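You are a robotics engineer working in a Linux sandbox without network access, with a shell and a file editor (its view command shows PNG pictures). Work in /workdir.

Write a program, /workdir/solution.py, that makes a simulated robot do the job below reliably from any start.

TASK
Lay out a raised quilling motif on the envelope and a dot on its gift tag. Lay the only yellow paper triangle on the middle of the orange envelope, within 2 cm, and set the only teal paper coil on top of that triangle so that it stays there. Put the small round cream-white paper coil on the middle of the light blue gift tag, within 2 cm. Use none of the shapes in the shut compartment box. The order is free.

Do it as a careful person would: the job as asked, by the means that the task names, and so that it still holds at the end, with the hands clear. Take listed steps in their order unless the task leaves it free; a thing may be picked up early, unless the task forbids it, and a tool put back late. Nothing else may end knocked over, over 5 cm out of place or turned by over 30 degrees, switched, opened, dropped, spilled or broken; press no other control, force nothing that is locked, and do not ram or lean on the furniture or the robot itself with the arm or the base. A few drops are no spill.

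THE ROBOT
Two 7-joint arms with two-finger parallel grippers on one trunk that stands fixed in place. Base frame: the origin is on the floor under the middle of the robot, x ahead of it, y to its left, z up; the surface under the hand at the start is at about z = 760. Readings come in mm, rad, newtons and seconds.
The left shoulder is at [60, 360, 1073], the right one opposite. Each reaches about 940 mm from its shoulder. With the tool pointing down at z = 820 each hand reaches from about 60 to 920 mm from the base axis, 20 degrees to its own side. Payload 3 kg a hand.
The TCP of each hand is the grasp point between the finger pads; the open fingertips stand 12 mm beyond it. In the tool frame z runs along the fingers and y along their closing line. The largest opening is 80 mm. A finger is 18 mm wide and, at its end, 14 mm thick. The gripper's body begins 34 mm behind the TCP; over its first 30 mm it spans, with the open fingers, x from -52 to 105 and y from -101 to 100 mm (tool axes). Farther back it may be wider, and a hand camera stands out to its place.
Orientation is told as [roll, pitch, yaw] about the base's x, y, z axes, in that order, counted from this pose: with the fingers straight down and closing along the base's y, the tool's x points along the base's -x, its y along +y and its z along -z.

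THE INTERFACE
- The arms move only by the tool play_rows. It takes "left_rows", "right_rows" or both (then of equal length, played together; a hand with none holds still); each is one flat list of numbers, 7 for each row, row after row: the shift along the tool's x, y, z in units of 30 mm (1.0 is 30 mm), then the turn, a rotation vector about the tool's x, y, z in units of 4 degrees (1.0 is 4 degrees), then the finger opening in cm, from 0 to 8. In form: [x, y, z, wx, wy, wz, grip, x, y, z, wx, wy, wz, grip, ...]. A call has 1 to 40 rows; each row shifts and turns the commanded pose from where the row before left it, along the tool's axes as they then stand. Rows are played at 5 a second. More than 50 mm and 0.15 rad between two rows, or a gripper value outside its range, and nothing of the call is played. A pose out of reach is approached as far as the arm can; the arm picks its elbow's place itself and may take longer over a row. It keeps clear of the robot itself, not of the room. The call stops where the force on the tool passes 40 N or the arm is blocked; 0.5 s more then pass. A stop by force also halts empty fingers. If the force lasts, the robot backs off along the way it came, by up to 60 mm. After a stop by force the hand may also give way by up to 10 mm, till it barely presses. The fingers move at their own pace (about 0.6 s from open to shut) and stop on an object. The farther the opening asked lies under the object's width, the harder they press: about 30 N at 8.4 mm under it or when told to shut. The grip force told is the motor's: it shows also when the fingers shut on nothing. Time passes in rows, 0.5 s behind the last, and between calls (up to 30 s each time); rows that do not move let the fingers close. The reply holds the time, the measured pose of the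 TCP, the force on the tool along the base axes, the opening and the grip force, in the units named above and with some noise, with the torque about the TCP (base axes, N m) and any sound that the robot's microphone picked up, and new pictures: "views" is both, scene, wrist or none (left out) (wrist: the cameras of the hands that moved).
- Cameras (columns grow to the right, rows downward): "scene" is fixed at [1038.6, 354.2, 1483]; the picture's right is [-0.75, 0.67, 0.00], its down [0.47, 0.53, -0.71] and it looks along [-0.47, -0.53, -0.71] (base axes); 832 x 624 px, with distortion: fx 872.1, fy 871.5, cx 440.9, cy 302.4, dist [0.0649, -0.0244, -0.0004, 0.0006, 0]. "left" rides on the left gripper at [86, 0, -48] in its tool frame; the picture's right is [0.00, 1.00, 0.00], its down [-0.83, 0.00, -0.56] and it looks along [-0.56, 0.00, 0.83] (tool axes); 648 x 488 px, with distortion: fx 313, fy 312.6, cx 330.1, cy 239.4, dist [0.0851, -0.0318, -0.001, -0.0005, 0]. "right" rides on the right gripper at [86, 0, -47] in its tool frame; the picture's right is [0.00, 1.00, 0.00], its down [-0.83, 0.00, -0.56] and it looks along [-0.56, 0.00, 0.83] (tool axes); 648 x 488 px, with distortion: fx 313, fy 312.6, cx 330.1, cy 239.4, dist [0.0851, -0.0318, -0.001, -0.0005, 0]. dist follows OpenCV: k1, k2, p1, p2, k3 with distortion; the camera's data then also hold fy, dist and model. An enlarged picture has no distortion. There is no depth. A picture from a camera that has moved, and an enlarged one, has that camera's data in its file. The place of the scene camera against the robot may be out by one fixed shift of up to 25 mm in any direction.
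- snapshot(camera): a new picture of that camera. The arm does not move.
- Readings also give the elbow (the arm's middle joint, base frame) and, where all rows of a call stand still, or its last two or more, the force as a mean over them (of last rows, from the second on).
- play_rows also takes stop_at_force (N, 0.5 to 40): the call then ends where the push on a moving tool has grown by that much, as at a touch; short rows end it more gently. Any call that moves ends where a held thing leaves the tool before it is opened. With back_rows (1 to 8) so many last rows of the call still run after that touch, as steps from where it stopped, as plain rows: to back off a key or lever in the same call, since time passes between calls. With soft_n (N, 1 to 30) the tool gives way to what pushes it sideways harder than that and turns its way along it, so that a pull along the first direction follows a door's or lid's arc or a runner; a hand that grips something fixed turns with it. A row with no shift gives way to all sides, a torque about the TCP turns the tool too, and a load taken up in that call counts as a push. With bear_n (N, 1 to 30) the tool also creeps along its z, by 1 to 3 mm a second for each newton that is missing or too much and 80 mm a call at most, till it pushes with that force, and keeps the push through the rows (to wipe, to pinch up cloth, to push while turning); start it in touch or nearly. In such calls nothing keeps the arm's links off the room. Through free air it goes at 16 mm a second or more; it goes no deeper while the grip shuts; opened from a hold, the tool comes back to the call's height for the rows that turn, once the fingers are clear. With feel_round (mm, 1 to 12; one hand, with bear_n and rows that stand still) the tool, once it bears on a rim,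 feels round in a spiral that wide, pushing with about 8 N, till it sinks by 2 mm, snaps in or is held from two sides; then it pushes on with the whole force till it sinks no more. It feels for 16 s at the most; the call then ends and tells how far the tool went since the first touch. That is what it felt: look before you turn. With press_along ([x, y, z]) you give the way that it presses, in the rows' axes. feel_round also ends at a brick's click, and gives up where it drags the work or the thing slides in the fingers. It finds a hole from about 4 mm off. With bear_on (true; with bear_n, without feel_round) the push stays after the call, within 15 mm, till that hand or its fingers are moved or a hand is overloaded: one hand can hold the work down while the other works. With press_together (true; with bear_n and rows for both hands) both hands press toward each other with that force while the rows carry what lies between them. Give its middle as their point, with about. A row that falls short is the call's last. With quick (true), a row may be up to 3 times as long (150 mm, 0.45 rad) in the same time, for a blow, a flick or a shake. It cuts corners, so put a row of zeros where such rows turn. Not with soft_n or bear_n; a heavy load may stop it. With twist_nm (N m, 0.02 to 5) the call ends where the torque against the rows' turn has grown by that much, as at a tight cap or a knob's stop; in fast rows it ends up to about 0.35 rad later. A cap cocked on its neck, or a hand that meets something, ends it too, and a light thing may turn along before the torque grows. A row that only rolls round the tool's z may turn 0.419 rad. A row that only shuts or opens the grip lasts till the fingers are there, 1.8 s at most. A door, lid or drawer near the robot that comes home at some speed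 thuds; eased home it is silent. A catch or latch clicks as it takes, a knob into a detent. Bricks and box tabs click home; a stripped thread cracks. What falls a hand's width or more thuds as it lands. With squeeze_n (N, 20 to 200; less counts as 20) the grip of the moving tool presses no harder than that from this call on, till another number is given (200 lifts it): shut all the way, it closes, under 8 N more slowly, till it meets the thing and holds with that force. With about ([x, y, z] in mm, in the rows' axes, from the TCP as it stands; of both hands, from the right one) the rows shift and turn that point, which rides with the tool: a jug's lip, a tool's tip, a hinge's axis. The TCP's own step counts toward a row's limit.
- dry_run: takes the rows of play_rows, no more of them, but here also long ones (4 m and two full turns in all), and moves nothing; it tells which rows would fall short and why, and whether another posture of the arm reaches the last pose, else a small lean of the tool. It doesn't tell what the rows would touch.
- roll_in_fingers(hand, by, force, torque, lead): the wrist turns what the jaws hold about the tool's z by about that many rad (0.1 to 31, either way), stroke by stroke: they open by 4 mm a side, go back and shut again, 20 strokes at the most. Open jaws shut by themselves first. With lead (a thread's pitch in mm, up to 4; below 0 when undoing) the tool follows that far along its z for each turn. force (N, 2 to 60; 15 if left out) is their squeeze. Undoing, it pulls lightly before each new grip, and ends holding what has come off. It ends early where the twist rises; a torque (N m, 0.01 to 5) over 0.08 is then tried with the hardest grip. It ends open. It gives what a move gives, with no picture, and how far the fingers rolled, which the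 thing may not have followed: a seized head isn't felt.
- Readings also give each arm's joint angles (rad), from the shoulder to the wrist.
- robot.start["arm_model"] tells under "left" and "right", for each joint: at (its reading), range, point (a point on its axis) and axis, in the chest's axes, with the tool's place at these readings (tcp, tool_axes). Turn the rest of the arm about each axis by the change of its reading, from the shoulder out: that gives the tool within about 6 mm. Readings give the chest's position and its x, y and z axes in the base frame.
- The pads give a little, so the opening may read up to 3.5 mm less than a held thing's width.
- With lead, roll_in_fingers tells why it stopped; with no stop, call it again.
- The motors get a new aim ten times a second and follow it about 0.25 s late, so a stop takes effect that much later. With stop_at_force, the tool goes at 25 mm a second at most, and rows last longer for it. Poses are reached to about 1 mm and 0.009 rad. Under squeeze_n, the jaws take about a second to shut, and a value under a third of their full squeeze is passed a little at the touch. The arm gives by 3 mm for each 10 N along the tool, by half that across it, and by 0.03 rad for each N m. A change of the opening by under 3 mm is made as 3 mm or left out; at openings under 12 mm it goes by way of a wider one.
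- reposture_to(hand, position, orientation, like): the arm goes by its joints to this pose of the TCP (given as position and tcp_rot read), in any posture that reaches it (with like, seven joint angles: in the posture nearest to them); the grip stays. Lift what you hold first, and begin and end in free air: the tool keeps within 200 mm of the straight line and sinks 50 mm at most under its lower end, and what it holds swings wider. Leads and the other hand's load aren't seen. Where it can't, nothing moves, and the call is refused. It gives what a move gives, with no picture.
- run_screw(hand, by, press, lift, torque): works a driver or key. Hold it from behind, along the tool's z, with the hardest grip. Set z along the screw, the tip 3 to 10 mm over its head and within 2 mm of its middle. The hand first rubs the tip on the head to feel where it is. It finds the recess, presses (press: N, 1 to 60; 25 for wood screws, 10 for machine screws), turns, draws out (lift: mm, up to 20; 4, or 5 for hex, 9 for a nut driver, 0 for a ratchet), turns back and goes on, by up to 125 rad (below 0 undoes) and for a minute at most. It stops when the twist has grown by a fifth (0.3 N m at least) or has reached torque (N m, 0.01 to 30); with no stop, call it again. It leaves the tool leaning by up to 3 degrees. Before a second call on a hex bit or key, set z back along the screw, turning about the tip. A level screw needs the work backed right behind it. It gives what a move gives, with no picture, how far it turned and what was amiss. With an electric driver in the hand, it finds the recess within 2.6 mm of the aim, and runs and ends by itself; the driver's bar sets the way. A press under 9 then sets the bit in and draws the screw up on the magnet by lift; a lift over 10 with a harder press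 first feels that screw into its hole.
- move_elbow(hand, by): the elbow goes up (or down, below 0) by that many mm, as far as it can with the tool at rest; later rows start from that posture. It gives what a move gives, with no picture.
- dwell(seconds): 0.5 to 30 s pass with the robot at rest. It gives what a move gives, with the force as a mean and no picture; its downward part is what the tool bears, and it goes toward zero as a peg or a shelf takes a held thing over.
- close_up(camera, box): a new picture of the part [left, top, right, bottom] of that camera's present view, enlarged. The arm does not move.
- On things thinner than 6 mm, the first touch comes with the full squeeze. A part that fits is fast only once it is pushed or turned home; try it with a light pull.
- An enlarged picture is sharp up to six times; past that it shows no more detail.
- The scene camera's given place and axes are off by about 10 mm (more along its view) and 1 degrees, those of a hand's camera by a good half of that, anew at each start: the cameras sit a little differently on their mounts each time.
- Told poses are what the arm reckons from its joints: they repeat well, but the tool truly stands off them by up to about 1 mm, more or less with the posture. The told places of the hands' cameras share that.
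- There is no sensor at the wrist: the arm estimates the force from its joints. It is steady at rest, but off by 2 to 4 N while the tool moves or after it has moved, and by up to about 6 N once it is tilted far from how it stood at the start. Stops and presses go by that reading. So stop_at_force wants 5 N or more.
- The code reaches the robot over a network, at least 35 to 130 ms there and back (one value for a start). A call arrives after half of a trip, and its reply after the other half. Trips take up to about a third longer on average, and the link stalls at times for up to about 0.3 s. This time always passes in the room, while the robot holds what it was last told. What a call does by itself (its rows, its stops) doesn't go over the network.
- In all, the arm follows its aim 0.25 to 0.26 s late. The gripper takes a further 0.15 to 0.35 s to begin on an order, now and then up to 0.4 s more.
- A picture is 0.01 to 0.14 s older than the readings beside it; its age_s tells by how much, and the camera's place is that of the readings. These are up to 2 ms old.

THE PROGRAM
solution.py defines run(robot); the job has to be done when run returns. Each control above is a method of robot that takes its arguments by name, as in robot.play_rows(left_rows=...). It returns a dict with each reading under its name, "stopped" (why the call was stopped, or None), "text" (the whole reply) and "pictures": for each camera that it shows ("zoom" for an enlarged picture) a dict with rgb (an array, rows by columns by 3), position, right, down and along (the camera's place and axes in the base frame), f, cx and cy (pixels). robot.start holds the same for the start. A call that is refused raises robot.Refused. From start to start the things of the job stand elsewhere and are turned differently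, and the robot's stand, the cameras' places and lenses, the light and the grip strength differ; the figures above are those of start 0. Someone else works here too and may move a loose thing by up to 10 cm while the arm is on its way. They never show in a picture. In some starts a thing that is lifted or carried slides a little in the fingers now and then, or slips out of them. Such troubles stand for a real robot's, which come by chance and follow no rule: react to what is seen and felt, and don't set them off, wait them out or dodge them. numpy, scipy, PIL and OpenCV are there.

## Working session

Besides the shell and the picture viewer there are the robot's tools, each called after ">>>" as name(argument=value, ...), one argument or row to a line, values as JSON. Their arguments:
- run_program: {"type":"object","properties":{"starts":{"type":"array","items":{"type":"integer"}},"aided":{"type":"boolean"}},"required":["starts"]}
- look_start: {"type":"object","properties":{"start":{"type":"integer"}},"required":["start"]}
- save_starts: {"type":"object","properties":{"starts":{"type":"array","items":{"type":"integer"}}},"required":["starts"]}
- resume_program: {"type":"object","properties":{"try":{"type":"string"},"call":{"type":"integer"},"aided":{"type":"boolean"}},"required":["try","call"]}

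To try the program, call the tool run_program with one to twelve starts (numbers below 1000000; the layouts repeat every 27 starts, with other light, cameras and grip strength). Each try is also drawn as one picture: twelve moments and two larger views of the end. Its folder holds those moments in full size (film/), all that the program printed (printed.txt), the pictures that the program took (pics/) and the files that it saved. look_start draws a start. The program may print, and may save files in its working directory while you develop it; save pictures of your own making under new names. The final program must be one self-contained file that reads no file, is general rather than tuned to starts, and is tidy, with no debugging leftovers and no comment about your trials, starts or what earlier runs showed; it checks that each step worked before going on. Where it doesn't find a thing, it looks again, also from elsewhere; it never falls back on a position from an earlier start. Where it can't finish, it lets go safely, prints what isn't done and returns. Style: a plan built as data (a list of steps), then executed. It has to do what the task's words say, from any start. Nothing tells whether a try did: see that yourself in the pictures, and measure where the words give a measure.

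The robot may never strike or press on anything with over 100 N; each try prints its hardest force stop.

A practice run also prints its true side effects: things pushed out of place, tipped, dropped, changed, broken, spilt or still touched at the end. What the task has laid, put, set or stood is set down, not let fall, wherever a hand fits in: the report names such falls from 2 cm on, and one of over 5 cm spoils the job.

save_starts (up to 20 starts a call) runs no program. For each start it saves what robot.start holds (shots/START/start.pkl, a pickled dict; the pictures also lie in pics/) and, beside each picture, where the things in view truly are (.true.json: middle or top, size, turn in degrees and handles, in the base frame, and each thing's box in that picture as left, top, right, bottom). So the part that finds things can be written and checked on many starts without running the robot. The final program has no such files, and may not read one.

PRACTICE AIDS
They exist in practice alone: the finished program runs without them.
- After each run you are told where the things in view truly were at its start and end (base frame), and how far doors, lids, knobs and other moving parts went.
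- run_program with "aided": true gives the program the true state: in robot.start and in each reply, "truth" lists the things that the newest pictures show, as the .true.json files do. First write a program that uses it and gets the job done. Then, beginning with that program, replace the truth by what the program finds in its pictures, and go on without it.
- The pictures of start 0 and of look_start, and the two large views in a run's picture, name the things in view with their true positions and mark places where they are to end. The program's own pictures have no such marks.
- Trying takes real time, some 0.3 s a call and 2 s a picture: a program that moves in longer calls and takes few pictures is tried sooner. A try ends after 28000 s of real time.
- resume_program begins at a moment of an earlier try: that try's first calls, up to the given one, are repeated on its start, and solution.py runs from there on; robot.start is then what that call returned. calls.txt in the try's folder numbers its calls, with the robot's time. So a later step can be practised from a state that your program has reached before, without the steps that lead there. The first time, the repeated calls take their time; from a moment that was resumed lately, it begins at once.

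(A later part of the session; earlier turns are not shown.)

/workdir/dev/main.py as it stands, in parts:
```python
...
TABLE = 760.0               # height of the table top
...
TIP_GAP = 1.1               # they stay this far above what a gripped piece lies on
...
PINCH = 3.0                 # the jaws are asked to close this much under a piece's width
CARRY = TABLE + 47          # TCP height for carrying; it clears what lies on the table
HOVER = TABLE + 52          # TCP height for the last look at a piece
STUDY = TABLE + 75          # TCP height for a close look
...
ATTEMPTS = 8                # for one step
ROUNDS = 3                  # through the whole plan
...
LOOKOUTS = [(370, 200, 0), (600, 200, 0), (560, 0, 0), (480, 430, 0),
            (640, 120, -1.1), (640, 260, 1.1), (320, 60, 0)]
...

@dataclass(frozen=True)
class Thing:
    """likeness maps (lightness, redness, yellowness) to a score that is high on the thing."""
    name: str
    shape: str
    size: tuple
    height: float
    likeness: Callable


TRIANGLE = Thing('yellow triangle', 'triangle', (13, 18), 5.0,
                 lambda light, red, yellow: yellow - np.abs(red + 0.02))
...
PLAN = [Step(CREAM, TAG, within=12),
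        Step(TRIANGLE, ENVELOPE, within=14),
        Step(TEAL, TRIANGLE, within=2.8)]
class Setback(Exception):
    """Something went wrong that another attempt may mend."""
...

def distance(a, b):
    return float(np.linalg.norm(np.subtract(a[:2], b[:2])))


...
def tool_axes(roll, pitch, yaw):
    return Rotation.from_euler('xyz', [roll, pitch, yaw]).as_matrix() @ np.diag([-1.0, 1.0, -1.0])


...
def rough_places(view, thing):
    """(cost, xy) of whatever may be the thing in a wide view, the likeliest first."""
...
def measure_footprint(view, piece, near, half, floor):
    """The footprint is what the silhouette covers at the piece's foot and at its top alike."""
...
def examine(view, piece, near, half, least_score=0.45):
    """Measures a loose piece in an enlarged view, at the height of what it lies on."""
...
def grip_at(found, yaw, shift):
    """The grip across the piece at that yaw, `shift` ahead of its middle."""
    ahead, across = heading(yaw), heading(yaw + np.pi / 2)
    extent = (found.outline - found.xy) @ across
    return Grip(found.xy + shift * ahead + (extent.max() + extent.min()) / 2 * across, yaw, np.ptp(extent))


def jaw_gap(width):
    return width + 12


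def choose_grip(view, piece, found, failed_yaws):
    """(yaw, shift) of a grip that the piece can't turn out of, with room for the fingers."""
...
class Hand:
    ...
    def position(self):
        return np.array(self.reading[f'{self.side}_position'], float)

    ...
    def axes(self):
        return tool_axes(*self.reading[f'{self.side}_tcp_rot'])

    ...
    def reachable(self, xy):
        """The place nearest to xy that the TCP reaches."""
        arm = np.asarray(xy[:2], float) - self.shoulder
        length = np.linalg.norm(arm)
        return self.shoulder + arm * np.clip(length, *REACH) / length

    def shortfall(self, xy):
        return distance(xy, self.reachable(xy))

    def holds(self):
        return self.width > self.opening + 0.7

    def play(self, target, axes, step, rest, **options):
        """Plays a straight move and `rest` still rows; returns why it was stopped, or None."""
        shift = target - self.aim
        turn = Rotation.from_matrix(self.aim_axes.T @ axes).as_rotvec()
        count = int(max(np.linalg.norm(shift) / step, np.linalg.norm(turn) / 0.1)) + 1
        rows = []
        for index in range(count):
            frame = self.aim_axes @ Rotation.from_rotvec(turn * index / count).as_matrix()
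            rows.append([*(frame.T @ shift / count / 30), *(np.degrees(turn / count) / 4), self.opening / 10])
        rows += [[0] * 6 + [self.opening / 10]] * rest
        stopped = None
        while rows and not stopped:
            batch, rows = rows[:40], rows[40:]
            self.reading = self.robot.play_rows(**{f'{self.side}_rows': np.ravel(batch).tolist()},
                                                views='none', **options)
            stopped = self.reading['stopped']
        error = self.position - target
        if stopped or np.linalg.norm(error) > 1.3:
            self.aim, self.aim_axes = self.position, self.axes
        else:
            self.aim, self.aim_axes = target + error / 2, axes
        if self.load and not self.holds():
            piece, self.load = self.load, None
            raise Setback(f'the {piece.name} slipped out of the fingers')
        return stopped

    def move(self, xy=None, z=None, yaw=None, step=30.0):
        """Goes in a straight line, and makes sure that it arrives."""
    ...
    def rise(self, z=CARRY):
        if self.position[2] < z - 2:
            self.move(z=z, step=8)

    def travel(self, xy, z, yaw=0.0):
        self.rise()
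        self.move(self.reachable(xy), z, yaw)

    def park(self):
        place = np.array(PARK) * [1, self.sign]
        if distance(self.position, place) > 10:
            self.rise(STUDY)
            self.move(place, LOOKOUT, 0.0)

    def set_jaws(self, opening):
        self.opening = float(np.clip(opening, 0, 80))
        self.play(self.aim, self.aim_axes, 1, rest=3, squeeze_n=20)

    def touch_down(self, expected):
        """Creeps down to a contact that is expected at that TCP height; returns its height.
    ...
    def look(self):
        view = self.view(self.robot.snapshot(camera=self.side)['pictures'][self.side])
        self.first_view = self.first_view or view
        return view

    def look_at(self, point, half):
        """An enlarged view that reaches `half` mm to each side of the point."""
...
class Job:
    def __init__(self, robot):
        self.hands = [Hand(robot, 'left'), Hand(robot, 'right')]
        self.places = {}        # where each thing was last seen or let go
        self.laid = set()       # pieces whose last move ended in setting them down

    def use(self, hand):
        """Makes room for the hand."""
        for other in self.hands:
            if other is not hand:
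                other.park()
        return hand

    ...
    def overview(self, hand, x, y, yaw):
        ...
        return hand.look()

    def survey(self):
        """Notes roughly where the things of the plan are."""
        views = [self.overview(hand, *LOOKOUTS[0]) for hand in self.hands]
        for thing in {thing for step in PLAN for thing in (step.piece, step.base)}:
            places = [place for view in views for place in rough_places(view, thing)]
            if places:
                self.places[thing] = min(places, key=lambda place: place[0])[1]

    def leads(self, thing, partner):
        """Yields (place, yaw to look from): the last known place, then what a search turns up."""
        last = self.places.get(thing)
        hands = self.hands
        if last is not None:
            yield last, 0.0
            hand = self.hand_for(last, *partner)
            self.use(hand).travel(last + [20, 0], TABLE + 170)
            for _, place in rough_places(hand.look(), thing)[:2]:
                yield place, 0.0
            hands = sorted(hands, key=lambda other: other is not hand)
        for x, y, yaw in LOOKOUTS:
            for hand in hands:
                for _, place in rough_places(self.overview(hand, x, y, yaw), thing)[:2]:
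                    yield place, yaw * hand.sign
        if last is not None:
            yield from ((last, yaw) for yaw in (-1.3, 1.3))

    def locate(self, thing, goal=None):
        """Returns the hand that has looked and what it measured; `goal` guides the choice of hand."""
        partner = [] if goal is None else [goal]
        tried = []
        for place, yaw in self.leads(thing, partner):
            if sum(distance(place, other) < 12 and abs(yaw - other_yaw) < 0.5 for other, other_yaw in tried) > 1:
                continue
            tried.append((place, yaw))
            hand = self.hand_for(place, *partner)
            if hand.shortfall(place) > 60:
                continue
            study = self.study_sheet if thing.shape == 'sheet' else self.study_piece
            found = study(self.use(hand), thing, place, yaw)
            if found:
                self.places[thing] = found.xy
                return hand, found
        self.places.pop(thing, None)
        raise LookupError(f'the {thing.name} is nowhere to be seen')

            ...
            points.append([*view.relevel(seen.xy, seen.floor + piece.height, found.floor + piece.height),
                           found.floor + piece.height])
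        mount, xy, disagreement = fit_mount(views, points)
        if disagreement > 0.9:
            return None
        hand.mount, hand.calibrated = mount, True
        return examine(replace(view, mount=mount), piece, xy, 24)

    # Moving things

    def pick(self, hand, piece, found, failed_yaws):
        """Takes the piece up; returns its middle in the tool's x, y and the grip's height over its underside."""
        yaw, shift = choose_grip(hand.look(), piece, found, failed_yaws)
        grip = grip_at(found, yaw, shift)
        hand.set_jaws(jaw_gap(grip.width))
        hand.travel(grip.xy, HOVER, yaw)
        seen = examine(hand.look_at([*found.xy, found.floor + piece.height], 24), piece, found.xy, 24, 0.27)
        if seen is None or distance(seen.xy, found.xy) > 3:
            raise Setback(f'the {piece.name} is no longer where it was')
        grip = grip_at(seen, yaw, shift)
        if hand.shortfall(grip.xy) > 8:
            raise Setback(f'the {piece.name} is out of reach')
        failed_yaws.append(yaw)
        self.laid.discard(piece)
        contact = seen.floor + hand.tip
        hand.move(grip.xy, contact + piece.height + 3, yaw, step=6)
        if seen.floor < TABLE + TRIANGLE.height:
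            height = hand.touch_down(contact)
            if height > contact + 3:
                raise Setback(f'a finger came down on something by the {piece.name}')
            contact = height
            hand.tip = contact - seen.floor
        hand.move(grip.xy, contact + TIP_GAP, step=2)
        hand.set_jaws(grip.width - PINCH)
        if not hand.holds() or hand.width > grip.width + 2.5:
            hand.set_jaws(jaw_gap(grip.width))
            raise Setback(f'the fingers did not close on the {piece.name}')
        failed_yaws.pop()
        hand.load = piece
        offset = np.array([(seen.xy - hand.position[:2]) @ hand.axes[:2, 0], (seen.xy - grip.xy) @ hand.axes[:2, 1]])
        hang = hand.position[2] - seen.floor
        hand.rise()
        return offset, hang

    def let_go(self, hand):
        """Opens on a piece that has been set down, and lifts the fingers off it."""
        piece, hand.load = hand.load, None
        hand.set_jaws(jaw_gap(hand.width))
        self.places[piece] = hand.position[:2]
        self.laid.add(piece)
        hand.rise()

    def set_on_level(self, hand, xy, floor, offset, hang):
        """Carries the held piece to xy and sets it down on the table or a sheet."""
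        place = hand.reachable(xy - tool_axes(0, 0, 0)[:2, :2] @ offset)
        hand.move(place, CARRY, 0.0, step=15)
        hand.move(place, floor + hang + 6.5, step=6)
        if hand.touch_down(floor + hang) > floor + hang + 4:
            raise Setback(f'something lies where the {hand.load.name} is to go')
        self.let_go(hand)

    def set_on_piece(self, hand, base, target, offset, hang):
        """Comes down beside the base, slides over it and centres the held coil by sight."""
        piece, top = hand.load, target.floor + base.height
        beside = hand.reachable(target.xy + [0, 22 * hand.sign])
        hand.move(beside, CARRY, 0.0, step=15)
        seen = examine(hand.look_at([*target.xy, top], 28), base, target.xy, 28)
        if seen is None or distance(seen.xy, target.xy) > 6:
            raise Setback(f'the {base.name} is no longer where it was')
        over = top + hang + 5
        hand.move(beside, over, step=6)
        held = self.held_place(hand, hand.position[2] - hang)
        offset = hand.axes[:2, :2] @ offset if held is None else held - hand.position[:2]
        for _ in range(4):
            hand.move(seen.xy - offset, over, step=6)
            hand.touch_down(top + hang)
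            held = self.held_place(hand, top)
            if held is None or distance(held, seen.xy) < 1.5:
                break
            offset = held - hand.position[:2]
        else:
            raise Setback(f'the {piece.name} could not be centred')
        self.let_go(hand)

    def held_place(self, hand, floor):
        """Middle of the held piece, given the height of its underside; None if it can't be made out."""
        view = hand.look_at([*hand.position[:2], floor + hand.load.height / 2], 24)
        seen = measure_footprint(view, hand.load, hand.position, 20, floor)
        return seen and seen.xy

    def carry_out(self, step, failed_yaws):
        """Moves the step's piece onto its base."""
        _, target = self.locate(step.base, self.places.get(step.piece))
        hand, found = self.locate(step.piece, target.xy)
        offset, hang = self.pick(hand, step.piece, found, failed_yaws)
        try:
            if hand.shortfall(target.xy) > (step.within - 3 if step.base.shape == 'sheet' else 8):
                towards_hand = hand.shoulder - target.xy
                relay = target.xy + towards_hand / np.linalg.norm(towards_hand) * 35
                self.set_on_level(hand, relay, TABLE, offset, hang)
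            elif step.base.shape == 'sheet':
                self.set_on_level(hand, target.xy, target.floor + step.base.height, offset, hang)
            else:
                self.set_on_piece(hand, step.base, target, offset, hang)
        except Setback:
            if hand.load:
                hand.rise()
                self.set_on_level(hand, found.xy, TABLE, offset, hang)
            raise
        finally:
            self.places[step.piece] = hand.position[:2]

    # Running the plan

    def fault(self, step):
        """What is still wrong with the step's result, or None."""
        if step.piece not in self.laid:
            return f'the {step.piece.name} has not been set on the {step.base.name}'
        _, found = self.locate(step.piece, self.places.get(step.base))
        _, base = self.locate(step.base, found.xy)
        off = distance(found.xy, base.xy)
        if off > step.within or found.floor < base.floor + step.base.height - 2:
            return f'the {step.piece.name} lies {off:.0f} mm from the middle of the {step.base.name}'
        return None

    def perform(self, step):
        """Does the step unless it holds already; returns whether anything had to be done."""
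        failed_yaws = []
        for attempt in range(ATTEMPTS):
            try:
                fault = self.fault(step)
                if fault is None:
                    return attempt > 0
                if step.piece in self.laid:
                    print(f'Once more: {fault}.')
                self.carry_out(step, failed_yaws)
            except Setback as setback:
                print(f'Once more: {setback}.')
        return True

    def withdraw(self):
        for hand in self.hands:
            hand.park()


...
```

>>> run_program(
  starts=[0],
  aided=true,
)

```text
start 0: the program ran to its end; ended at 266 s after 151 calls; force stops 0; side effects: none; picture: runs/010_start0/film.png
truly, at the start (base frame, mm): quilled triangle middle [614.0, 137.0, 762.0], turned -5.0 degrees; gift envelope middle [750.0, 0.0, 760.0], turned -91.0 degrees; quilled coil middle [641.0, 157.0, 762.0], turned -110.0 degrees; quilled coil middle [570.0, -100.0, 762.0], turned -90.0 degrees; gift tag middle [803.0, -181.0, 760.0], turned 131.0 degrees; tweezer leg middle [714.0, 394.0, 765.0], turned to -0.0 degrees (shut 0.0, open 6.0); quilled triangle middle [721.0, 143.0, 762.0], turned -90.0 degrees; craft tweezers middle [720.0, 394.0, 765.0], turned -78.0 degrees; craft glue bottle middle [678.0, -65.0, 772.0], turned -20.0 degrees; craft glue tip cap middle [720.0, -300.0, 767.0], turned -90.0 degrees; quilled triangle middle [823.0, 367.0, 766.0], turned -90.0 degrees; orange envelope end middle [751.0, 74.0, 760.0], turned to 0.1 degrees (shut 0.0, open 70.0); quilled triangle middle [825.0, 394.0, 766.0], turned -90.0 degrees; quilled triangle middle [848.0, 365.0, 766.0], turned -90.0 degrees; craft glue nozzle middle [693.0, -22.0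, 772.0], turned -20.0 degrees; quilled triangle middle [825.0, 431.0, 766.0], turned -90.0 degrees
truly, at the end (base frame, mm): quilled triangle middle [756.0, 4.0, 764.0], turned -23.0 degrees; gift envelope middle [750.0, 0.0, 760.0], turned -91.0 degrees; quilled coil middle [755.0, 5.0, 769.0], turned -110.0 degrees; quilled coil middle [804.0, -176.0, 763.0], turned -90.0 degrees; gift tag middle [803.0, -181.0, 760.0], turned 131.0 degrees; green envelope end middle [696.0, -579.0, 760.0], turned to 0.1 degrees (shut 0.0, open 70.0); craft glue tip cap middle [720.0, -300.0, 767.0], turned -90.0 degrees; gift envelope middle [770.0, -575.0, 760.0], turned 3.0 degrees; gift tag middle [790.0, -400.0, 760.0], turned -82.0 degrees
truly, parts that move: tweezer leg turns from 0 (shut) to 6 (open) degrees: -0 at the start, -0 to -0 on the way, -0 at the end; orange envelope end turns from 0 (shut) to 70 (open) degrees: 0.1 at the start, -0.6 to 0.1 on the way, -0.6 at the end; green envelope end turns from 0 (shut) to 70 (open) degrees: 0.1 at the start, 0.1 to 0.1 on the way, 0.1 at the end; orange envelope end turns from 0 (shut) to 70 (open) degrees: -0.6 at the start, -0.6 to -0.6 on the way, -0.6 at the end; orange envelope end turns from 0 (shut) to 70 (open) degrees: 0.1 at the start, 0 to 0.1 on the way, 0.1 at the end; orange envelope flap turns from 0 (shut) to 178 (open) degrees: -0 at the start, -0 to -0 on the way, -0 at the end; orange envelope end turns from 0 (shut) to 70 (open) degrees: -1.1 at the start, -1.1 to -0.6 on the way, -0.6 at the end
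calls 151
```

```bash
cd /workdir; cut -c1-170 runs/010_start0/log.txt | grep -v "close_up\|snapshot" | sed 's/  */ /g' | head -210
```

```text
 truth tri [614.0, 137.0, 762.0] -5.0
 truth env [750.0, 0.0, 760.0] -91.0
 truth teal [641.0, 157.0, 762.0] -110.0
 truth cream [570.0, -100.0, 762.0] -90.0
 truth tag [803.0, -181.0, 760.0] 131.0
 #1 right [ 450.4 -450.3 1000.6] yaw 0.00 w 80.0 0.0 F [-1.5 1.1 -0.8] t 2.6
 #2 left [369.9 199.9 999.8] yaw 0.00 w 80.0 0.1 F [ 1.1 0.6 -0.6] t 5.4
 #4 left [450. 450.2 999.3] yaw 0.00 w 80.0 0.2 F [0.7 0.5 0.1] t 8.2
 #5 right [ 370. -199.4 999.8] yaw 0.00 w 80.0 0.1 F [-0.3 -0.7 0.4] t 10.9
rough_places [view teal coil] => []
rough_places [view teal coil] => []
rough_places [view light blue tag] => []
rough_places [view light blue tag] => []
rough_places [view cream coil] => [[1.06 [573.9 -88. ]] [4.39 [354.4 -51.4]]]
rough_places [view cream coil] => [[1.16 [571.7 -94.8]] [4.04 [ 363.9 -350. ]] [4.66 [ 351.1 -324.4]]]
rough_places [view yellow triangle] => []
rough_places [view yellow triangle] => []
rough_places [view orange envelope] => []
rough_places [view orange envelope] => []
fault [ cream coil] => the cream coil has not been set on the light blue tag
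 #7 right [ 449.9 -450.2 1000.6] yaw 0.00 w 80.0 0.0 F [0.1 1.5 0.5] t 16.4
 #8 left [369.5 199.8 999.9] yaw 0.00 w 80.0 0.1 F [-0.3 1. -0.3] t 19.2
rough_places [view light blue tag] => []
 #10 left [449.3 450.4 999.6] yaw 0.00 w 80.0 0.1 F [-1.1 0.9 -0.8] t 22.1
 #11 right [ 369.7 -199.4 999.8] yaw 0.00 w 80.0 0.0 F [0.2 0.2 1.6] t 24.9
rough_places [view light blue tag] => []
 #13 right [ 450.9 -450. 1000. ] yaw 0.00 w 80.0 0.1 F [-1.8 0.6 1.4] t 27.9
 #14 left [599.8 200.3 999.7] yaw 0.00 w 80.0 0.1 F [-0.9 0.8 1.1] t 30.8
rough_places [view light blue tag] => [[1.01 [ 803.5 -163.7]]]
 #16 left [449.5 450.4 999.4] yaw 0.00 w 80.0 0.0 F [-0.2 -1.3 -0.4] t 34.1
 #17 right [ 773.1 -163. 929.9] yaw 0.00 w 80.0 0.1 F [-0.5 1. 1.2] t 38.0
locate [ light blue tag [573.9 -88. ]] => [right S([ 804.2 -175.8],760.0)]
 #19 right [608.7 -87.7 834.7] yaw 0.00 w 80.0 0.1 F [-1.3 0.1 1.2] t 40.5
examine [view cream coil [573.9 -88. ] 42] => S([572.3 -94.6],760.0)
 #21 right [607.1 -94.2 834.6] yaw 0.00 w 80.0 0.0 F [0.2 1.4 0.4] t 42.2
examine [view cream coil [572.3 -94.6] 34] => S([572.4 -95.1],760.0)
 #23 right [571.8 -94.6 812.6] yaw 0.90 w 80.0 0.1 F [-0.9 -0.1 1.7] t 45.2
examine [view cream coil [572.3 -94.6] 34] => S([567.1 -97.2],760.0)
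 #25 right [571.7 -94.3 812.2] yaw -0.00 w 80.0 0.0 F [0. 1.5 0.2] t 48.3
examine [view cream coil [572.3 -94.6] 34] => S([570. -95.],760.0)
 #27 right [571.9 -94.4 812.4] yaw -0.90 w 80.0 0.2 F [-0.7 2.3 1. ] t 51.4
examine [view cream coil [572.3 -94.6] 34] => S([573.3 -96.3],760.0)
 #29 right [571.5 -59.7 885. ] yaw 0.00 w 80.0 0.1 F [-1.7 0.5 -0.7] t 54.4
examine [view cream coil [572.3 -94.6] 34] => S([571.9 -93.6],760.0)
 #31 right [607.3 -94.7 835.2] yaw 0.00 w 80.0 0.0 F [-1.5 1.1 0.9] t 56.2
examine [view cream coil [572.3 -94.6] 34] => S([572.3 -95. ],760.0)
fit_mount [[view view view view view view] [[572.39 -95.11 765.00] [567.11 -97.15 765.00] [569.99 -94.99 765.00] [573.35 -96.31 765.00] [571.91 -93.55 765.00] [572.27 -94
examine [view cream coil [570.5 -99.4] 24] => S([570.5 -99.4],760.0)
locate [ cream coil [ 804.2 -175.8]] => [right S([570.5 -99.4],760.0)]
choose_grip [view cream coil S([570.5 -99.4],760.0) []] => [0.00 0]
 #34 right [607.2 -94.7 835.3] yaw 0.00 w 19.1 0.0 F [-1.6 1. 1.1] t 60.5
 #35 right [570.7 -99.6 812. ] yaw 0.00 w 19.1 0.1 F [-0.5 1.7 1.3] t 61.9
examine [view cream coil [570.5 -99.4] 24 0.27] => S([570.5 -99.3],760.0)
 #37 right [570.9 -99.5 780.2] yaw 0.00 w 19.1 0.0 F [-0.2 2.3 1.8] t 64.3
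 #38 right [570.4 -99.4 772.6] yaw 0.00 w 19.1 0.1 F [0.3 1. 0.8] stopped in row 20 (right hand): the forc t 68.9
 #39 right [570.5 -99.6 773.7] yaw 0.00 w 19.1 0.0 F [-0.1 1.2 0.7] t 70.0
 #40 right [570.5 -99.6 773.6] yaw 0.00 w 6.2 25.2 F [-0.1 1.2 0.8] t 72.2
 #41 right [570.7 -99.3 806.8] yaw 0.00 w 6.2 25.3 F [-0.3 0.6 0.3] t 74.2
 * cream [570.0, -100.0, 763.0] -> [570.0, -100.0, 796.0] yaw -90.0 tilt 0
pick [ right cream coil S([570.5 -99.4],760.0) []] => [[0. 0.] 13.60]
 #42 right [ 803.5 -175.9 806.9] yaw 0.00 w 6.2 25.6 F [-2.6 0.2 0.4] t 78.5
 * cream [570.0, -100.0, 796.0] -> [803.0, -176.0, 796.0] yaw -90.0 tilt 0
 #43 right [ 804.4 -175.4 781.3] yaw 0.00 w 6.2 25.1 F [-0.8 1.3 1.2] t 80.5
 * cream [803.0, -176.0, 796.0] -> [804.0, -176.0, 770.0] yaw -90.0 tilt 0
 #44 right [ 804.3 -175.4 773.9] yaw 0.00 w 6.2 25.5 F [-1.6 1.6 2.1] stopped in row 19 (right hand): the forc t 84.8
 * cream [804.0, -176.0, 770.0] -> [804.0, -176.0, 763.0] yaw -90.0 tilt 0
 #45 right [ 804.3 -175.4 774. ] yaw 0.00 w 18.2 0.0 F [-1.2 1.7 1.7] t 86.4
 #46 right [ 804.2 -175.4 806.6] yaw 0.00 w 18.2 0.0 F [-0.4 1.1 0.5] t 88.5
carry_out [ cream coil []] => None
 #47 right [ 833.8 -177.1 834.9] yaw 0.00 w 18.2 0.1 F [-2.3 1.4 0.7] t 89.9
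examine [view cream coil [ 804.2 -175.4] 30] => S([ 804.8 -175. ],760.0)
locate [ cream coil [ 804.2 -175.8]] => [right S([ 804.8 -175. ],760.0)]
 #49 right [ 773.6 -175.5 929.7] yaw 0.00 w 18.2 0.1 F [0.1 1.2 0.3] t 91.9
locate [ light blue tag [ 804.8 -175. ]] => [right S([ 802.9 -181.2],760.0)]
fault [ cream coil] => None
fault [ yellow triangle] => the yellow triangle has not been set on the orange envelope
 #51 right [ 449.8 -450.4 1000.8] yaw 0.00 w 18.2 0.1 F [-0.4 1.1 0.6] t 96.1
 #52 left [369.7 199.7 999.5] yaw 0.00 w 80.0 0.1 F [-0.4 1.1 0.1] t 98.8
rough_places [view orange envelope] => []
 #54 left [449.7 450. 999.4] yaw 0.00 w 80.0 0.0 F [-1.2 -0.6 0.4] t 101.8
 #55 right [ 369.3 -199.8 1000. ] yaw 0.00 w 18.2 0.1 F [-0.4 -0.7 0.9] t 104.6
rough_places [view orange envelope] => []
 #57 right [ 449.7 -450.2 1001.1] yaw 0.00 w 18.2 0.1 F [-2.1 1.6 0.7] t 107.6
 #58 left [599.4 199.4 999.3] yaw 0.00 w 80.0 0.1 F [-1.5 1.2 -0.8] t 110.5
rough_places [view orange envelope] => [[0.04 [752.3 11.2]]]
 #60 left [722. 10.9 930.3] yaw 0.00 w 80.0 0.1 F [ 0.4 1.1 -1. ] t 113.3
locate [ orange envelope None] => [left S([754.2 5.2],760.0)]
 #62 left [369.7 200.3 999.8] yaw 0.00 w 80.0 0.0 F [ 0.1 0. -0.2] t 117.2
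rough_places [view yellow triangle] => []
 #64 left [449.6 450.6 999.9] yaw 0.00 w 80.0 0.2 F [-0.6 -0.5 0. ] t 120.5
 #65 right [ 369.7 -200. 999.4] yaw 0.00 w 18.2 0.1 F [-0.4 1.4 1.6] t 123.2
rough_places [view yellow triangle] => []
 #67 right [ 449.8 -450.2 1000. ] yaw 0.00 w 18.2 0.0 F [-1.4 1.6 2. ] t 126.6
 #68 left [599.3 200.1 999.9] yaw 0.00 w 80.0 0.1 F [-0.6 0.5 -0.4] t 129.6
rough_places [view yellow triangle] => [[1.18 [617.3 144.2]]]
 #70 left [651.9 144.5 834.6] yaw 0.00 w 80.0 0.1 F [ 0.1 -0.1 0.4] t 132.3
examine [view yellow triangle [617.3 144.2] 42] => S([616.7 141.7],760.0)
 #72 left [652.1 142. 834.6] yaw 0.00 w 80.0 0.0 F [ 0.8 1.3 -0.2] t 133.7
examine [view yellow triangle [616.7 141.7] 34] => S([616.3 141.8],760.0)
 #74 left [616.9 141.3 812.9] yaw 0.90 w 80.0 0.0 F [0.5 1.3 0.3] t 136.7
examine [view yellow triangle [616.7 141.7] 34] => S([610.1 141.6],760.0)
 #76 left [616.4 141.7 811.5] yaw -0.00 w 80.0 0.1 F [-0.2 0.4 0.1] t 139.6
examine [view yellow triangle [616.7 141.7] 34] => S([613.7 141.8],760.0)
 #78 left [616.7 141.8 811.2] yaw -0.90 w 80.0 0.1 F [-0.9 0.3 0.6] t 142.6
examine [view yellow triangle [616.7 141.7] 34] => S([615.9 139.4],760.0)
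 #80 left [616.5 176.9 885.6] yaw 0.00 w 80.0 0.0 F [-0.6 0.3 0.1] t 145.5
examine [view yellow triangle [616.7 141.7] 34] => S([616.2 143.8],760.0)
 #82 left [651.8 141.6 834.3] yaw 0.00 w 80.0 0.1 F [-1.3 0.7 0.4] t 147.2
examine [view yellow triangle [616.7 141.7] 34] => S([616.3 141.7],760.0)
fit_mount [[view view view view view view] [[616.33 141.78 765.00] [610.10 141.55 765.00] [613.67 141.82 765.00] [615.89 139.38 765.00] [616.16 143.76 765.00] [616.32 141
examine [view yellow triangle [611.8 137.9] 24] => S([611.8 137.8],760.0)
locate [ yellow triangle [754.2 5.2]] => [left S([611.8 137.8],760.0)]
choose_grip [view yellow triangle S([611.8 137.8],760.0) []] => [0.30 0]
 #85 left [651.8 141.7 834.5] yaw 0.00 w 24.6 0.2 F [-1.2 0.7 0.4] t 150.8
 #86 left [611.4 139.2 812.6] yaw 0.30 w 24.6 0.1 F [ 0.5 -0.2 -0.5] t 152.3
examine [view yellow triangle [611.8 137.8] 24 0.27] => S([611.2 137.8],760.0)
 #88 left [610.8 138.6 780.8] yaw 0.30 w 24.6 0.1 F [-0.7 0.8 -0.3] t 154.6
 #89 left [610.6 138.4 772.3] yaw 0.30 w 24.6 0.1 F [-1.4 0.4 0.1] stopped in row 19 (left hand): the force t 159.0
 #90 left [611.2 139.2 773.4] yaw 0.30 w 24.6 0.0 F [-1.3 0.8 -0.6] t 160.2
 #91 left [611.2 139.2 773.3] yaw 0.30 w 12.0 17.2 F [-1.3 0.5 -0.6] t 162.3
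 #92 left [611.1 139.5 806.8] yaw 0.30 w 12.0 16.8 F [-1. 1.3 -1.2] t 164.3
 * tri [613.0, 137.0, 763.0] -> [613.0, 137.0, 796.0] yaw -5.0 tilt 0
pick [ left yellow triangle S([611.8 137.8],760.0) []] => [[ 0.4 -1.4] 13.30]
 #93 left [753.6 6.8 806.3] yaw 0.00 w 12.0 16.0 F [ 0. -0.4 -0.8] t 168.0
 * tri [613.0, 137.0, 796.0] -> [755.0, 4.0, 796.0] yaw -23.0 tilt 1
 #94 left [753.9 6.5 780.6] yaw 0.00 w 12.0 16.1 F [-0.3 1.1 0.5] t 170.0
 * tri [755.0, 4.0, 796.0] -> [755.0, 4.0, 770.0] yaw -23.0 tilt 1
 #95 left [754.6 6.3 774. ] yaw 0.00 w 12.0 16.1 F [0.7 0.9 1.2] stopped in row 18 (left hand): the force t 174.2
 * tri [755.0, 4.0, 770.0] -> [756.0, 4.0, 764.0] yaw -23.0 tilt 0
 #96 left [754.7 6.2 774. ] yaw 0.00 w 23.9 0.0 F [0.7 0.9 1.1] t 176.0
 #97 left [754.6 6.1 807. ] yaw 0.00 w 23.9 0.1 F [-1. 0.6 -0.4] t 177.9
carry_out [ yellow triangle []] => None
 #98 left [774.8 13.4 834.7] yaw -0.00 w 23.9 0.0 F [-0.8 0.8 -0.3] t 179.3
examine [view yellow triangle [754.6 6.1] 30] => S([755. 5.2],761.0)
locate [ yellow triangle [754.2 5.2]] => [left S([755. 5.2],761.0)]
 #100 left [724.3 5.6 929.9] yaw -0.00 w 23.9 0.0 F [ 0.8 0.2 -1. ] t 181.2
locate [ orange envelope [755. 5.2]] => [left S([750.1 -0.4],760.0)]
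fault [ yellow triangle] => None
fault [ teal coil] => the teal coil has not been set on the yellow triangle
 #102 left [775.3 12.9 834.9] yaw -0.00 w 23.9 0.1 F [-0.1 0.5 -0.3] t 183.1
examine [view yellow triangle [755. 5.2] 30] => S([754.9 5.1],761.0)
locate [ yellow triangle None] => [left S([754.9 5.1],761.0)]
 #104 left [370.3 201.5 998.6] yaw 0.00 w 23.9 0.0 F [-0.5 1. 0.8] t 187.4
 #105 left [ 370.4 200. 1000.7] yaw 0.00 w 23.9 0.2 F [-0.9 1.4 -0.4] t 188.6
rough_places [view teal coil] => []
 #107 left [ 451. 449.9 1000.5] yaw 0.00 w 23.9 0.1 F [-0.1 1. 0.3] t 191.8
 #108 right [ 369.3 -200.3 1000.1] yaw 0.00 w 18.2 0.0 F [-0.2 0.6 1. ] t 194.6
rough_places [view teal coil] => []
 #110 right [ 450.2 -450.5 999.7] yaw 0.00 w 18.2 0.1 F [-1.1 1. 1. ] t 197.8
 #111 left [ 599.7 199. 1000.6] yaw -0.00 w 23.9 0.0 F [-1. 0.9 -1. ] t 200.8
rough_places [view teal coil] => [[0.57 [640.9 156.9]]]
 #113 left [675.7 156.5 835.8] yaw 0.00 w 23.9 0.0 F [-1. -0.2 -0.5] t 203.5
examine [view teal coil [640.9 156.9] 30] => S([641.1 157.8],760.0)
locate [ teal coil [754.9 5.1]] => [left S([641.1 157.8],760.0)]
choose_grip [view teal coil S([641.1 157.8],760.0) []] => [0.00 0]
 #116 left [675.7 156.6 835.9] yaw 0.00 w 20.0 0.0 F [-0.9 -0.2 -0.5] t 205.3
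 #117 left [641.1 157.4 812.5] yaw 0.00 w 20.0 0.0 F [ 0.3 -0.5 0.4] t 206.7
examine [view teal coil [641.1 157.8] 24 0.27] => S([640.8 157.8],760.0)
 #119 left [640.9 157.7 779.9] yaw 0.00 w 20.0 0.1 F [-0.9 0.1 0.1] t 209.0
 #120 left [640.7 157.4 772.3] yaw 0.00 w 20.0 0.1 F [-1. 0.3 0.6] stopped in row 21 (left hand): the force t 213.7
 #121 left [640.6 157.5 773.5] yaw 0.00 w 20.0 0.1 F [-0.2 1.2 -0.2] t 214.8
 #122 left [640.6 157.4 773.5] yaw 0.00 w 7.1 22.2 F [-0.3 1.1 -0.1] t 216.8
 #123 left [640.8 157.4 806.6] yaw 0.00 w 7.1 22.2 F [-0.6 -0.1 -1.4] t 218.7
 * teal [641.0, 157.0, 763.0] -> [641.0, 157.0, 796.0] yaw -110.0 tilt 0
pick [ left teal coil S([641.1 157.8],760.0) []] => [[-0.2 0. ] 13.50]
 #124 left [753.8 26.6 806.6] yaw 0.00 w 7.1 22.3 F [-0.6 0.9 0.5] t 222.1
 * teal [641.0, 157.0, 796.0] -> [754.0, 26.0, 796.0] yaw -110.0 tilt 0
examine [view yellow triangle [754.9 5.1] 28] => S([754.4 5.5],761.0)
 #126 left [755.5 27.3 785. ] yaw 0.00 w 7.1 22.5 F [ 0. 0.7 -0.1] t 224.0
 * teal [754.0, 26.0, 796.0] -> [756.0, 27.0, 774.0] yaw -110.0 tilt 0
held_place [ left 771.50] => [755.7 27.5]
 #128 left [754.3 5.3 784.9] yaw -0.00 w 7.1 22.3 F [-0.3 0.9 0.1] t 225.9
 * teal [756.0, 27.0, 774.0] -> [755.0, 5.0, 774.0] yaw -110.0 tilt 0
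 #129 left [754.4 5.4 779.1] yaw 0.00 w 7.1 22.3 F [ 1.2 -0.5 1.6] stopped in row 16 (left hand): the force t 229.6
 * teal [755.0, 5.0, 774.0] -> [755.0, 5.0, 768.0] yaw -110.0 tilt 0
held_place [ left 766.00] => [754.2 6. ]
 #131 left [754.4 5.4 779.1] yaw -0.00 w 19.1 0.1 F [ 1.3 -0.4 0.8] t 231.4
 #132 left [754.4 5.7 807. ] yaw 0.00 w 19.1 0.0 F [-0.2 -1.3 0.1] t 233.2
carry_out [ teal coil []] => None
 #133 left [775. 12.7 834.7] yaw 0.00 w 19.1 0.1 F [ 0.1 -0.7 -0.2] t 234.5
examine [view teal coil [754.4 5.7] 30] => S([754.4 5.9],766.0)
locate [ teal coil [754.9 5.1]] => [left S([754.4 5.9],766.0)]
 #135 left [775. 12.6 834.8] yaw -0.00 w 19.1 0.2 F [ 0.2 -0.6 -0.3] t 236.0
examine [view yellow triangle [754.9 5.1] 30] => S([755. 5.1],761.0)
locate [ yellow triangle [754.4 5.9]] => [left S([755. 5.1],761.0)]
fault [ teal coil] => None
 #137 left [ 451. 449.9 1000.2] yaw -0.00 w 19.1 0.0 F [-0.3 -1.7 -1.1] t 240.9
 #138 right [ 834.5 -176.3 835.5] yaw 0.00 w 18.2 0.1 F [-0.8 0.1 1.4] t 245.2
examine [view cream coil [ 804.8 -175. ] 30] => S([ 804.4 -175. ],760.0)
locate [ cream coil [ 802.9 -181.2]] => [right S([ 804.4 -175. ],760.0)]
 #140 right [ 772.8 -181.5 929.8] yaw 0.00 w 18.2 0.1 F [-1.7 0.8 0.2] t 247.3
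locate [ light blue tag [ 804.4 -175. ]] => [right S([ 804. -182.1],760.0)]
fault [ cream coil] => None
 #142 right [ 450. -450.2 1000.4] yaw 0.00 w 18.2 0.1 F [-1.1 0.3 -0.6] t 251.4
 #143 left [774.9 11.8 835.5] yaw -0.00 w 19.1 0.1 F [-1.6 1.1 -0.6] t 256.1
examine [view yellow triangle [755. 5.1] 30] => S([755. 4.9],761.0)
locate [ yellow triangle [750.1 -0.4]] => [left S([755. 4.9],761.0)]
 #145 left [719.8 -0.3 929.5] yaw -0.00 w 19.1 0.1 F [ 0.1 0.2 -0.9] t 258.1
locate [ orange envelope [755. 4.9]] => [left S([750.2 -0.3],760.0)]
fault [ yellow triangle] => None
 #147 left [774.8 12.5 835.3] yaw -0.00 w 19.1 0.0 F [-1.5 -0.3 -0.7] t 259.9
examine [view teal coil [754.4 5.9] 30] => S([754.4 5.8],766.0)
locate [ teal coil [755. 4.9]] => [left S([754.4 5.8],766.0)]
 #149 left [774.7 12.5 835.3] yaw -0.00 w 19.1 0.0 F [-1.5 -0.2 -0.6] t 261.4
examine [view yellow triangle [755. 4.9] 30] => S([755. 5.],761.0)
locate [ yellow triangle [754.4 5.8]] => [left S([755. 5.],761.0)]
fault [ teal coil] => None
 #151 left [ 451.3 449.7 1000.6] yaw -0.00 w 19.1 0.0 F [-0.5 -0.2 -0.5] t 266.3
```

View /workdir/runs/010_start0/film.png

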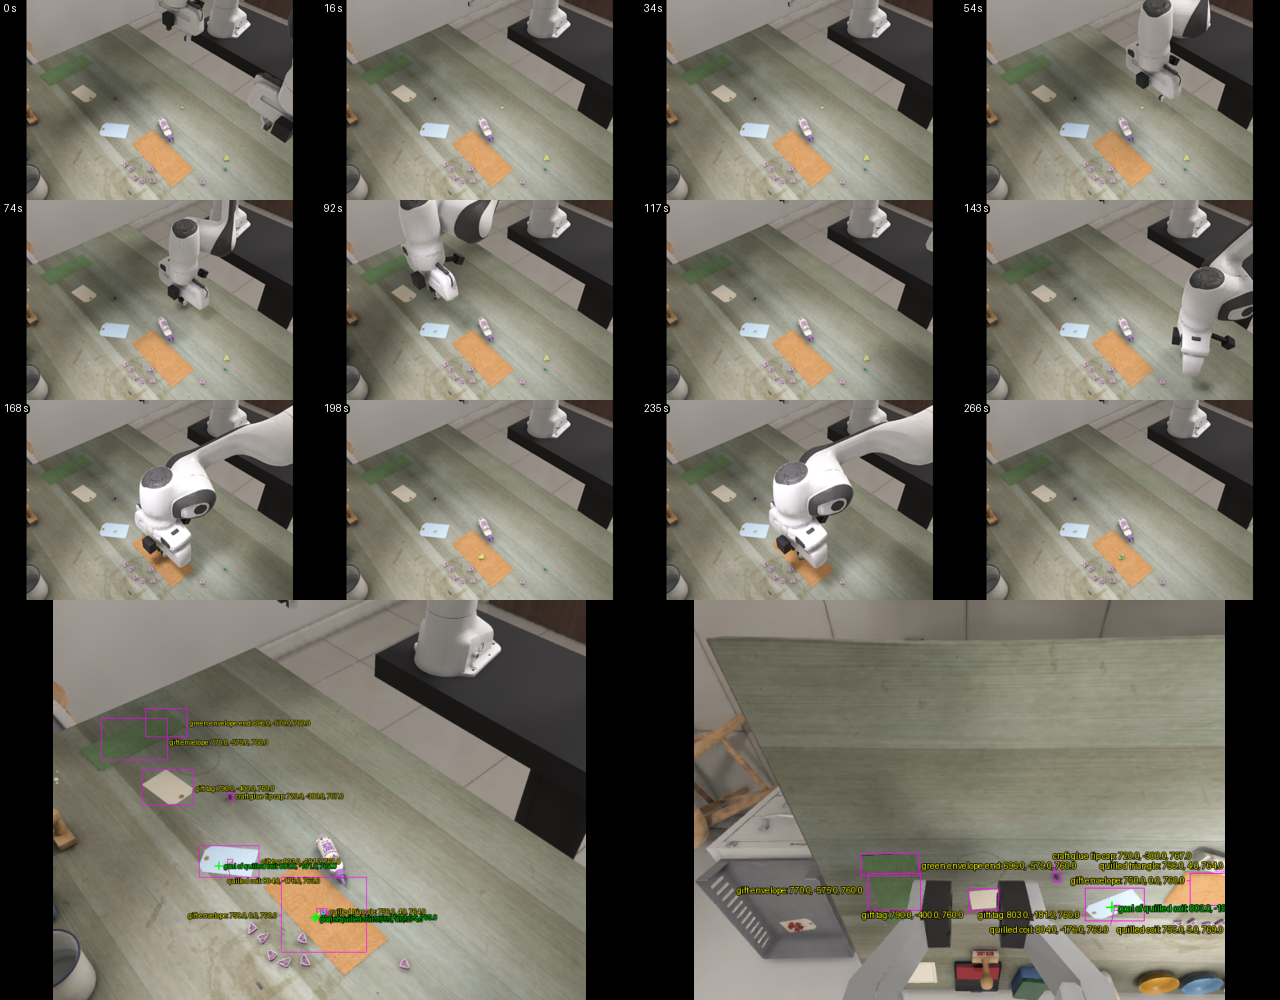

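```bash
cd /workdir; ls runs/010_start0 runs/010_start0/film | head -30; python3 - <<'E'
s=open('dev/main.py').read()
s=s.replace('''def distance(a, b):''','''@dataclass
class Load:
    """A held piece: its middle in the tool's x, y, its underside's depth under the TCP, where it lay."""
    piece: Thing
    offset: np.ndarray
    hang: float
    source: np.ndarray


def distance(a, b):''')
s=s.replace('''            piece, self.load = self.load, None
            raise Setback(f'the {piece.name} slipped out of the fingers')''','''            piece, self.load = self.load.piece, None
            raise Setback(f'the {piece.name} slipped out of the fingers')''')
s=s.replace('''        self.laid = set()       # pieces whose last move ended in setting them down
''','''        self.laid = set()       # pieces whose last move ended in setting them down
        self.undone = {step: 'it was not begun' for step in PLAN}
''')
s=s.replace("views = [self.overview(hand, *LOOKOUTS[0]) for hand in self.hands]","views = [self.overview(hand, *lookout) for hand in self.hands for lookout in LOOKOUTS[:2]]")
s=s.replace('''        for x, y, yaw in LOOKOUTS:
            for hand in hands:
                for _, place in rough_places(self.overview(hand, x, y, yaw), thing)[:2]:
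                    yield place, yaw * hand.sign
''','''        for lookouts in (LOOKOUTS[:3], LOOKOUTS[3:]):
            for hand in hands:
                for x, y, yaw in lookouts:
                    for _, place in rough_places(self.overview(hand, x, y, yaw), thing)[:2]:
                        yield place, yaw * hand.sign
''')
s=s.replace("raise LookupError(f'the {thing.name} is nowhere to be seen')","raise NotFound(f'the {thing.name} is nowhere to be seen')")
s=s.replace('''@dataclass
class Sighting:''','''class NotFound(Setback):
    """A search of the whole table didn't turn a thing up."""


@dataclass
class Sighting:''')
s=s[:s.index('    # Moving things')]+'''    # Moving things

    def pick(self, hand, piece, found, failed_yaws):
        """Takes the piece up to carrying height."""
        hand.travel(found.xy + [20, 0], STUDY)
        yaw, shift = choose_grip(hand.look(), piece, found, failed_yaws)
        grip = grip_at(found, yaw, shift)
        hand.set_jaws(jaw_gap(grip.width))
        hand.travel(grip.xy, HOVER, yaw)
        seen = examine(hand.look_at([*found.xy, found.floor + piece.height], 24), piece, found.xy, 24, 0.27)
        if seen is None or distance(seen.xy, found.xy) > 3:
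            raise Setback(f'the {piece.name} is no longer where it was')
        grip = grip_at(seen, yaw, shift)
        if hand.shortfall(grip.xy) > 8:
            raise Setback(f'the {piece.name} is out of reach')
        failed_yaws.append(yaw)
        self.laid.discard(piece)
        contact = seen.floor + hand.tip
        hand.move(grip.xy, contact + piece.height + 3, yaw, step=6)
        if seen.floor < TABLE + TRIANGLE.height:
            height = hand.touch_down(contact)
            if height > contact + 3:
                raise Setback(f'a finger came down on something by the {piece.name}')
            contact = height
            hand.tip = contact - seen.floor
        hand.move(grip.xy, contact + TIP_GAP, step=2)
        hand.set_jaws(grip.width - PINCH)
        if not hand.holds() or hand.width > grip.width + 2.5:
            hand.set_jaws(jaw_gap(grip.width))
            raise Setback(f'the fingers did not close on the {piece.name}')
        failed_yaws.pop()
        offset = [(seen.xy - hand.position[:2]) @ hand.axes[:2, 0], (seen.xy - grip.xy) @ hand.axes[:2, 1]]
        hand.load = Load(piece, np.array(offset), hand.position[2] - seen.floor, seen.xy)
        hand.rise()

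    def let_go(self, hand):
        """Opens on a piece that has been set down, and lifts the fingers off it."""
        piece, hand.load = hand.load.piece, None
        hand.set_jaws(jaw_gap(hand.width))
        self.laid.add(piece)
        hand.rise()

    def set_on_level(self, hand, xy, floor):
        """Carries the held piece to xy and sets it down on the table or a sheet."""
        load = hand.load
        place = hand.reachable(xy - tool_axes(0, 0, 0)[:2, :2] @ load.offset)
        hand.rise()
        hand.move(place, CARRY, 0.0, step=15)
        hand.move(place, floor + load.hang + 6.5, step=6)
        if hand.touch_down(floor + load.hang) > floor + load.hang + 4:
            raise Setback(f'something lies where the {load.piece.name} is to go')
        self.let_go(hand)

    def set_on_piece(self, hand, base, target):
        """Comes down beside the base, slides over it and centres the held coil by sight."""
        load, top = hand.load, target.floor + base.height
        beside = hand.reachable(target.xy + [0, 22 * hand.sign])
        hand.move(beside, CARRY, 0.0, step=15)
        seen = examine(hand.look_at([*target.xy, top], 28), base, target.xy, 28)
        if seen is None or distance(seen.xy, target.xy) > 6:
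            raise Setback(f'the {base.name} is no longer where it was')
        over = top + load.hang + 5
        hand.move(beside, over, step=6)
        held = self.held_place(hand, hand.position[2] - load.hang)
        offset = hand.axes[:2, :2] @ load.offset if held is None else held - hand.position[:2]
        for _ in range(4):
            hand.move(seen.xy - offset, over, step=6)
            hand.touch_down(top + load.hang)
            held = self.held_place(hand, top)
            if held is None or distance(held, seen.xy) < 1.5:
                return self.let_go(hand)
            offset = held - hand.position[:2]
            hand.move(z=over, step=3)
        raise Setback(f'the {load.piece.name} could not be centred')

    def held_place(self, hand, floor):
        """Middle of the held piece, given the height of its underside; None if it can't be made out."""
        piece = hand.load.piece
        view = hand.look_at([*hand.position[:2], floor + piece.height / 2], 24)
        seen = measure_footprint(view, piece, hand.position, 20, floor)
        return seen and seen.xy

    def put_back(self, hand):
        """Sets the held piece down where it lay or, failing that, under the hand."""
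        load = hand.load
        try:
            self.set_on_level(hand, load.source, TABLE)
        except Setback:
            if hand.load:
                hand.play(np.append(hand.aim[:2], TABLE + load.hang - 4), hand.aim_axes, 0.5, 1, stop_at_force=5)
                self.let_go(hand)

    def carry_out(self, step, failed_yaws):
        """Moves the step's piece onto its base."""
        hand, found = self.locate(step.piece, self.places.get(step.base))
        _, target = self.locate(step.base, found.xy)
        try:
            self.pick(self.use(hand), step.piece, found, failed_yaws)
            if hand.shortfall(target.xy) > (step.within - 3 if step.base.shape == 'sheet' else 8):
                inwards = (hand.shoulder - target.xy) / distance(hand.shoulder, target.xy)
                self.set_on_level(hand, hand.reachable(target.xy) + 30 * inwards, TABLE)
            elif step.base.shape == 'sheet':
                self.set_on_level(hand, target.xy, target.floor + step.base.height)
            else:
                self.set_on_piece(hand, step.base, target)
        finally:
            if hand.load:
                self.put_back(hand)
            self.places[step.piece] = hand.position[:2]

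    # Running the plan

    def fault(self, step):
        """What is still wrong with the step's result, or None."""
        if step.piece not in self.laid:
            return 'it has not been set down there'
        _, found = self.locate(step.piece, self.places.get(step.base))
        _, base = self.locate(step.base, found.xy)
        off = distance(found.xy, base.xy)
        if off > step.within or found.floor < base.floor + step.base.height - 2:
            return f'the {step.piece.name} lies {off:.0f} mm from the middle of the {step.base.name}'
        return None

    def perform(self, step):
        """Works on the step until its result is seen to hold; returns whether it held at once."""
        failed_yaws = []
        for attempt in range(ATTEMPTS + 1):
            try:
                fault = self.fault(step)
                if fault is None:
                    self.undone.pop(step, None)
                    return attempt == 0
                self.undone[step] = fault
                if step.piece in self.laid:
                    print(f'Checked: {fault}.')
                if attempt < ATTEMPTS:
                    self.carry_out(step, failed_yaws)
            except Setback as setback:
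                print(f'Setback: {setback}.')
                self.undone[step] = str(setback)
                if isinstance(setback, NotFound):
                    break
        return False

    def execute(self):
        """Goes through the plan until, in one pass, every step is found to hold."""
        for _ in range(ROUNDS):
            settled = True
            for step in PLAN:
                if any(earlier.piece is step.base for earlier in self.undone):
                    self.undone[step] = f'the {step.base.name} is not in its place'
                else:
                    settled &= self.perform(step)
            if settled:
                return

    def withdraw(self):
        """Leaves both hands empty and clear of the table."""
        for hand in self.hands:
            try:
                if hand.load:
                    self.put_back(hand)
                hand.park()
            except (Setback, hand.robot.Refused) as trouble:
                print(f'The {hand.side} hand could not be parked: {trouble}.')


def run(robot):
    job = Job(robot)
    try:
        job.survey()
        job.execute()
    except (Setback, robot.Refused) as trouble:
        print(f'Had to stop: {trouble}.')
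    job.withdraw()
    for step, reason in job.undone.items():
        print(f'Not done: {step.piece.name} on the {step.base.name}, as {reason}.')
    if not job.undone:
        print('Done: the motif is on the envelope and the dot is on the tag.')
'''
open('dev/main.py','w').write(s)
E
cat > dev/sum.py <<'E'
import sys,glob,re,numpy as np
for d in sorted(glob.glob(f'/workdir/runs/{sys.argv[1]}_start*'),key=lambda s:int(s.split('start')[1])):
    try: L=open(d+'/log.txt').read().splitlines()
    except: print(d,'nolog'); continue
    fits=[re.findall(r'([\d.]+)\]$',l)[0] for l in L if l.startswith('fit_mount') and '=>' in l]
    held=[l.split('=>')[1].strip() for l in L if l.startswith('held_place') and '=>' in l]
    pics=sum('close_up' in l or 'snapshot' in l for l in L)
    print(d.split('/')[-1],'fits',fits,'held',len(held),held.count('None'),'pics',pics,'examNone',sum(l.startswith('examine') and l.endswith('None') for l in L),'grips',[l.split('=>')[1].strip() for l in L if l.startswith('choose_grip') and '=>' in l])
E
cat dev/main.py dev/shim.py > solution.py; python3 -c "import solution"; rm -f log.txt
```

```text
runs/010_start0:
calls.txt
film
film.png
log.txt
pics
printed.txt
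solution.py

runs/010_start0/film:
00_0s.png
01_16s.png
02_34s.png
03_54s.png
04_74s.png
05_92s.png
06_117s.png
07_143s.png
08_168s.png
09_198s.png
10_235s.png
11_266s.png
```

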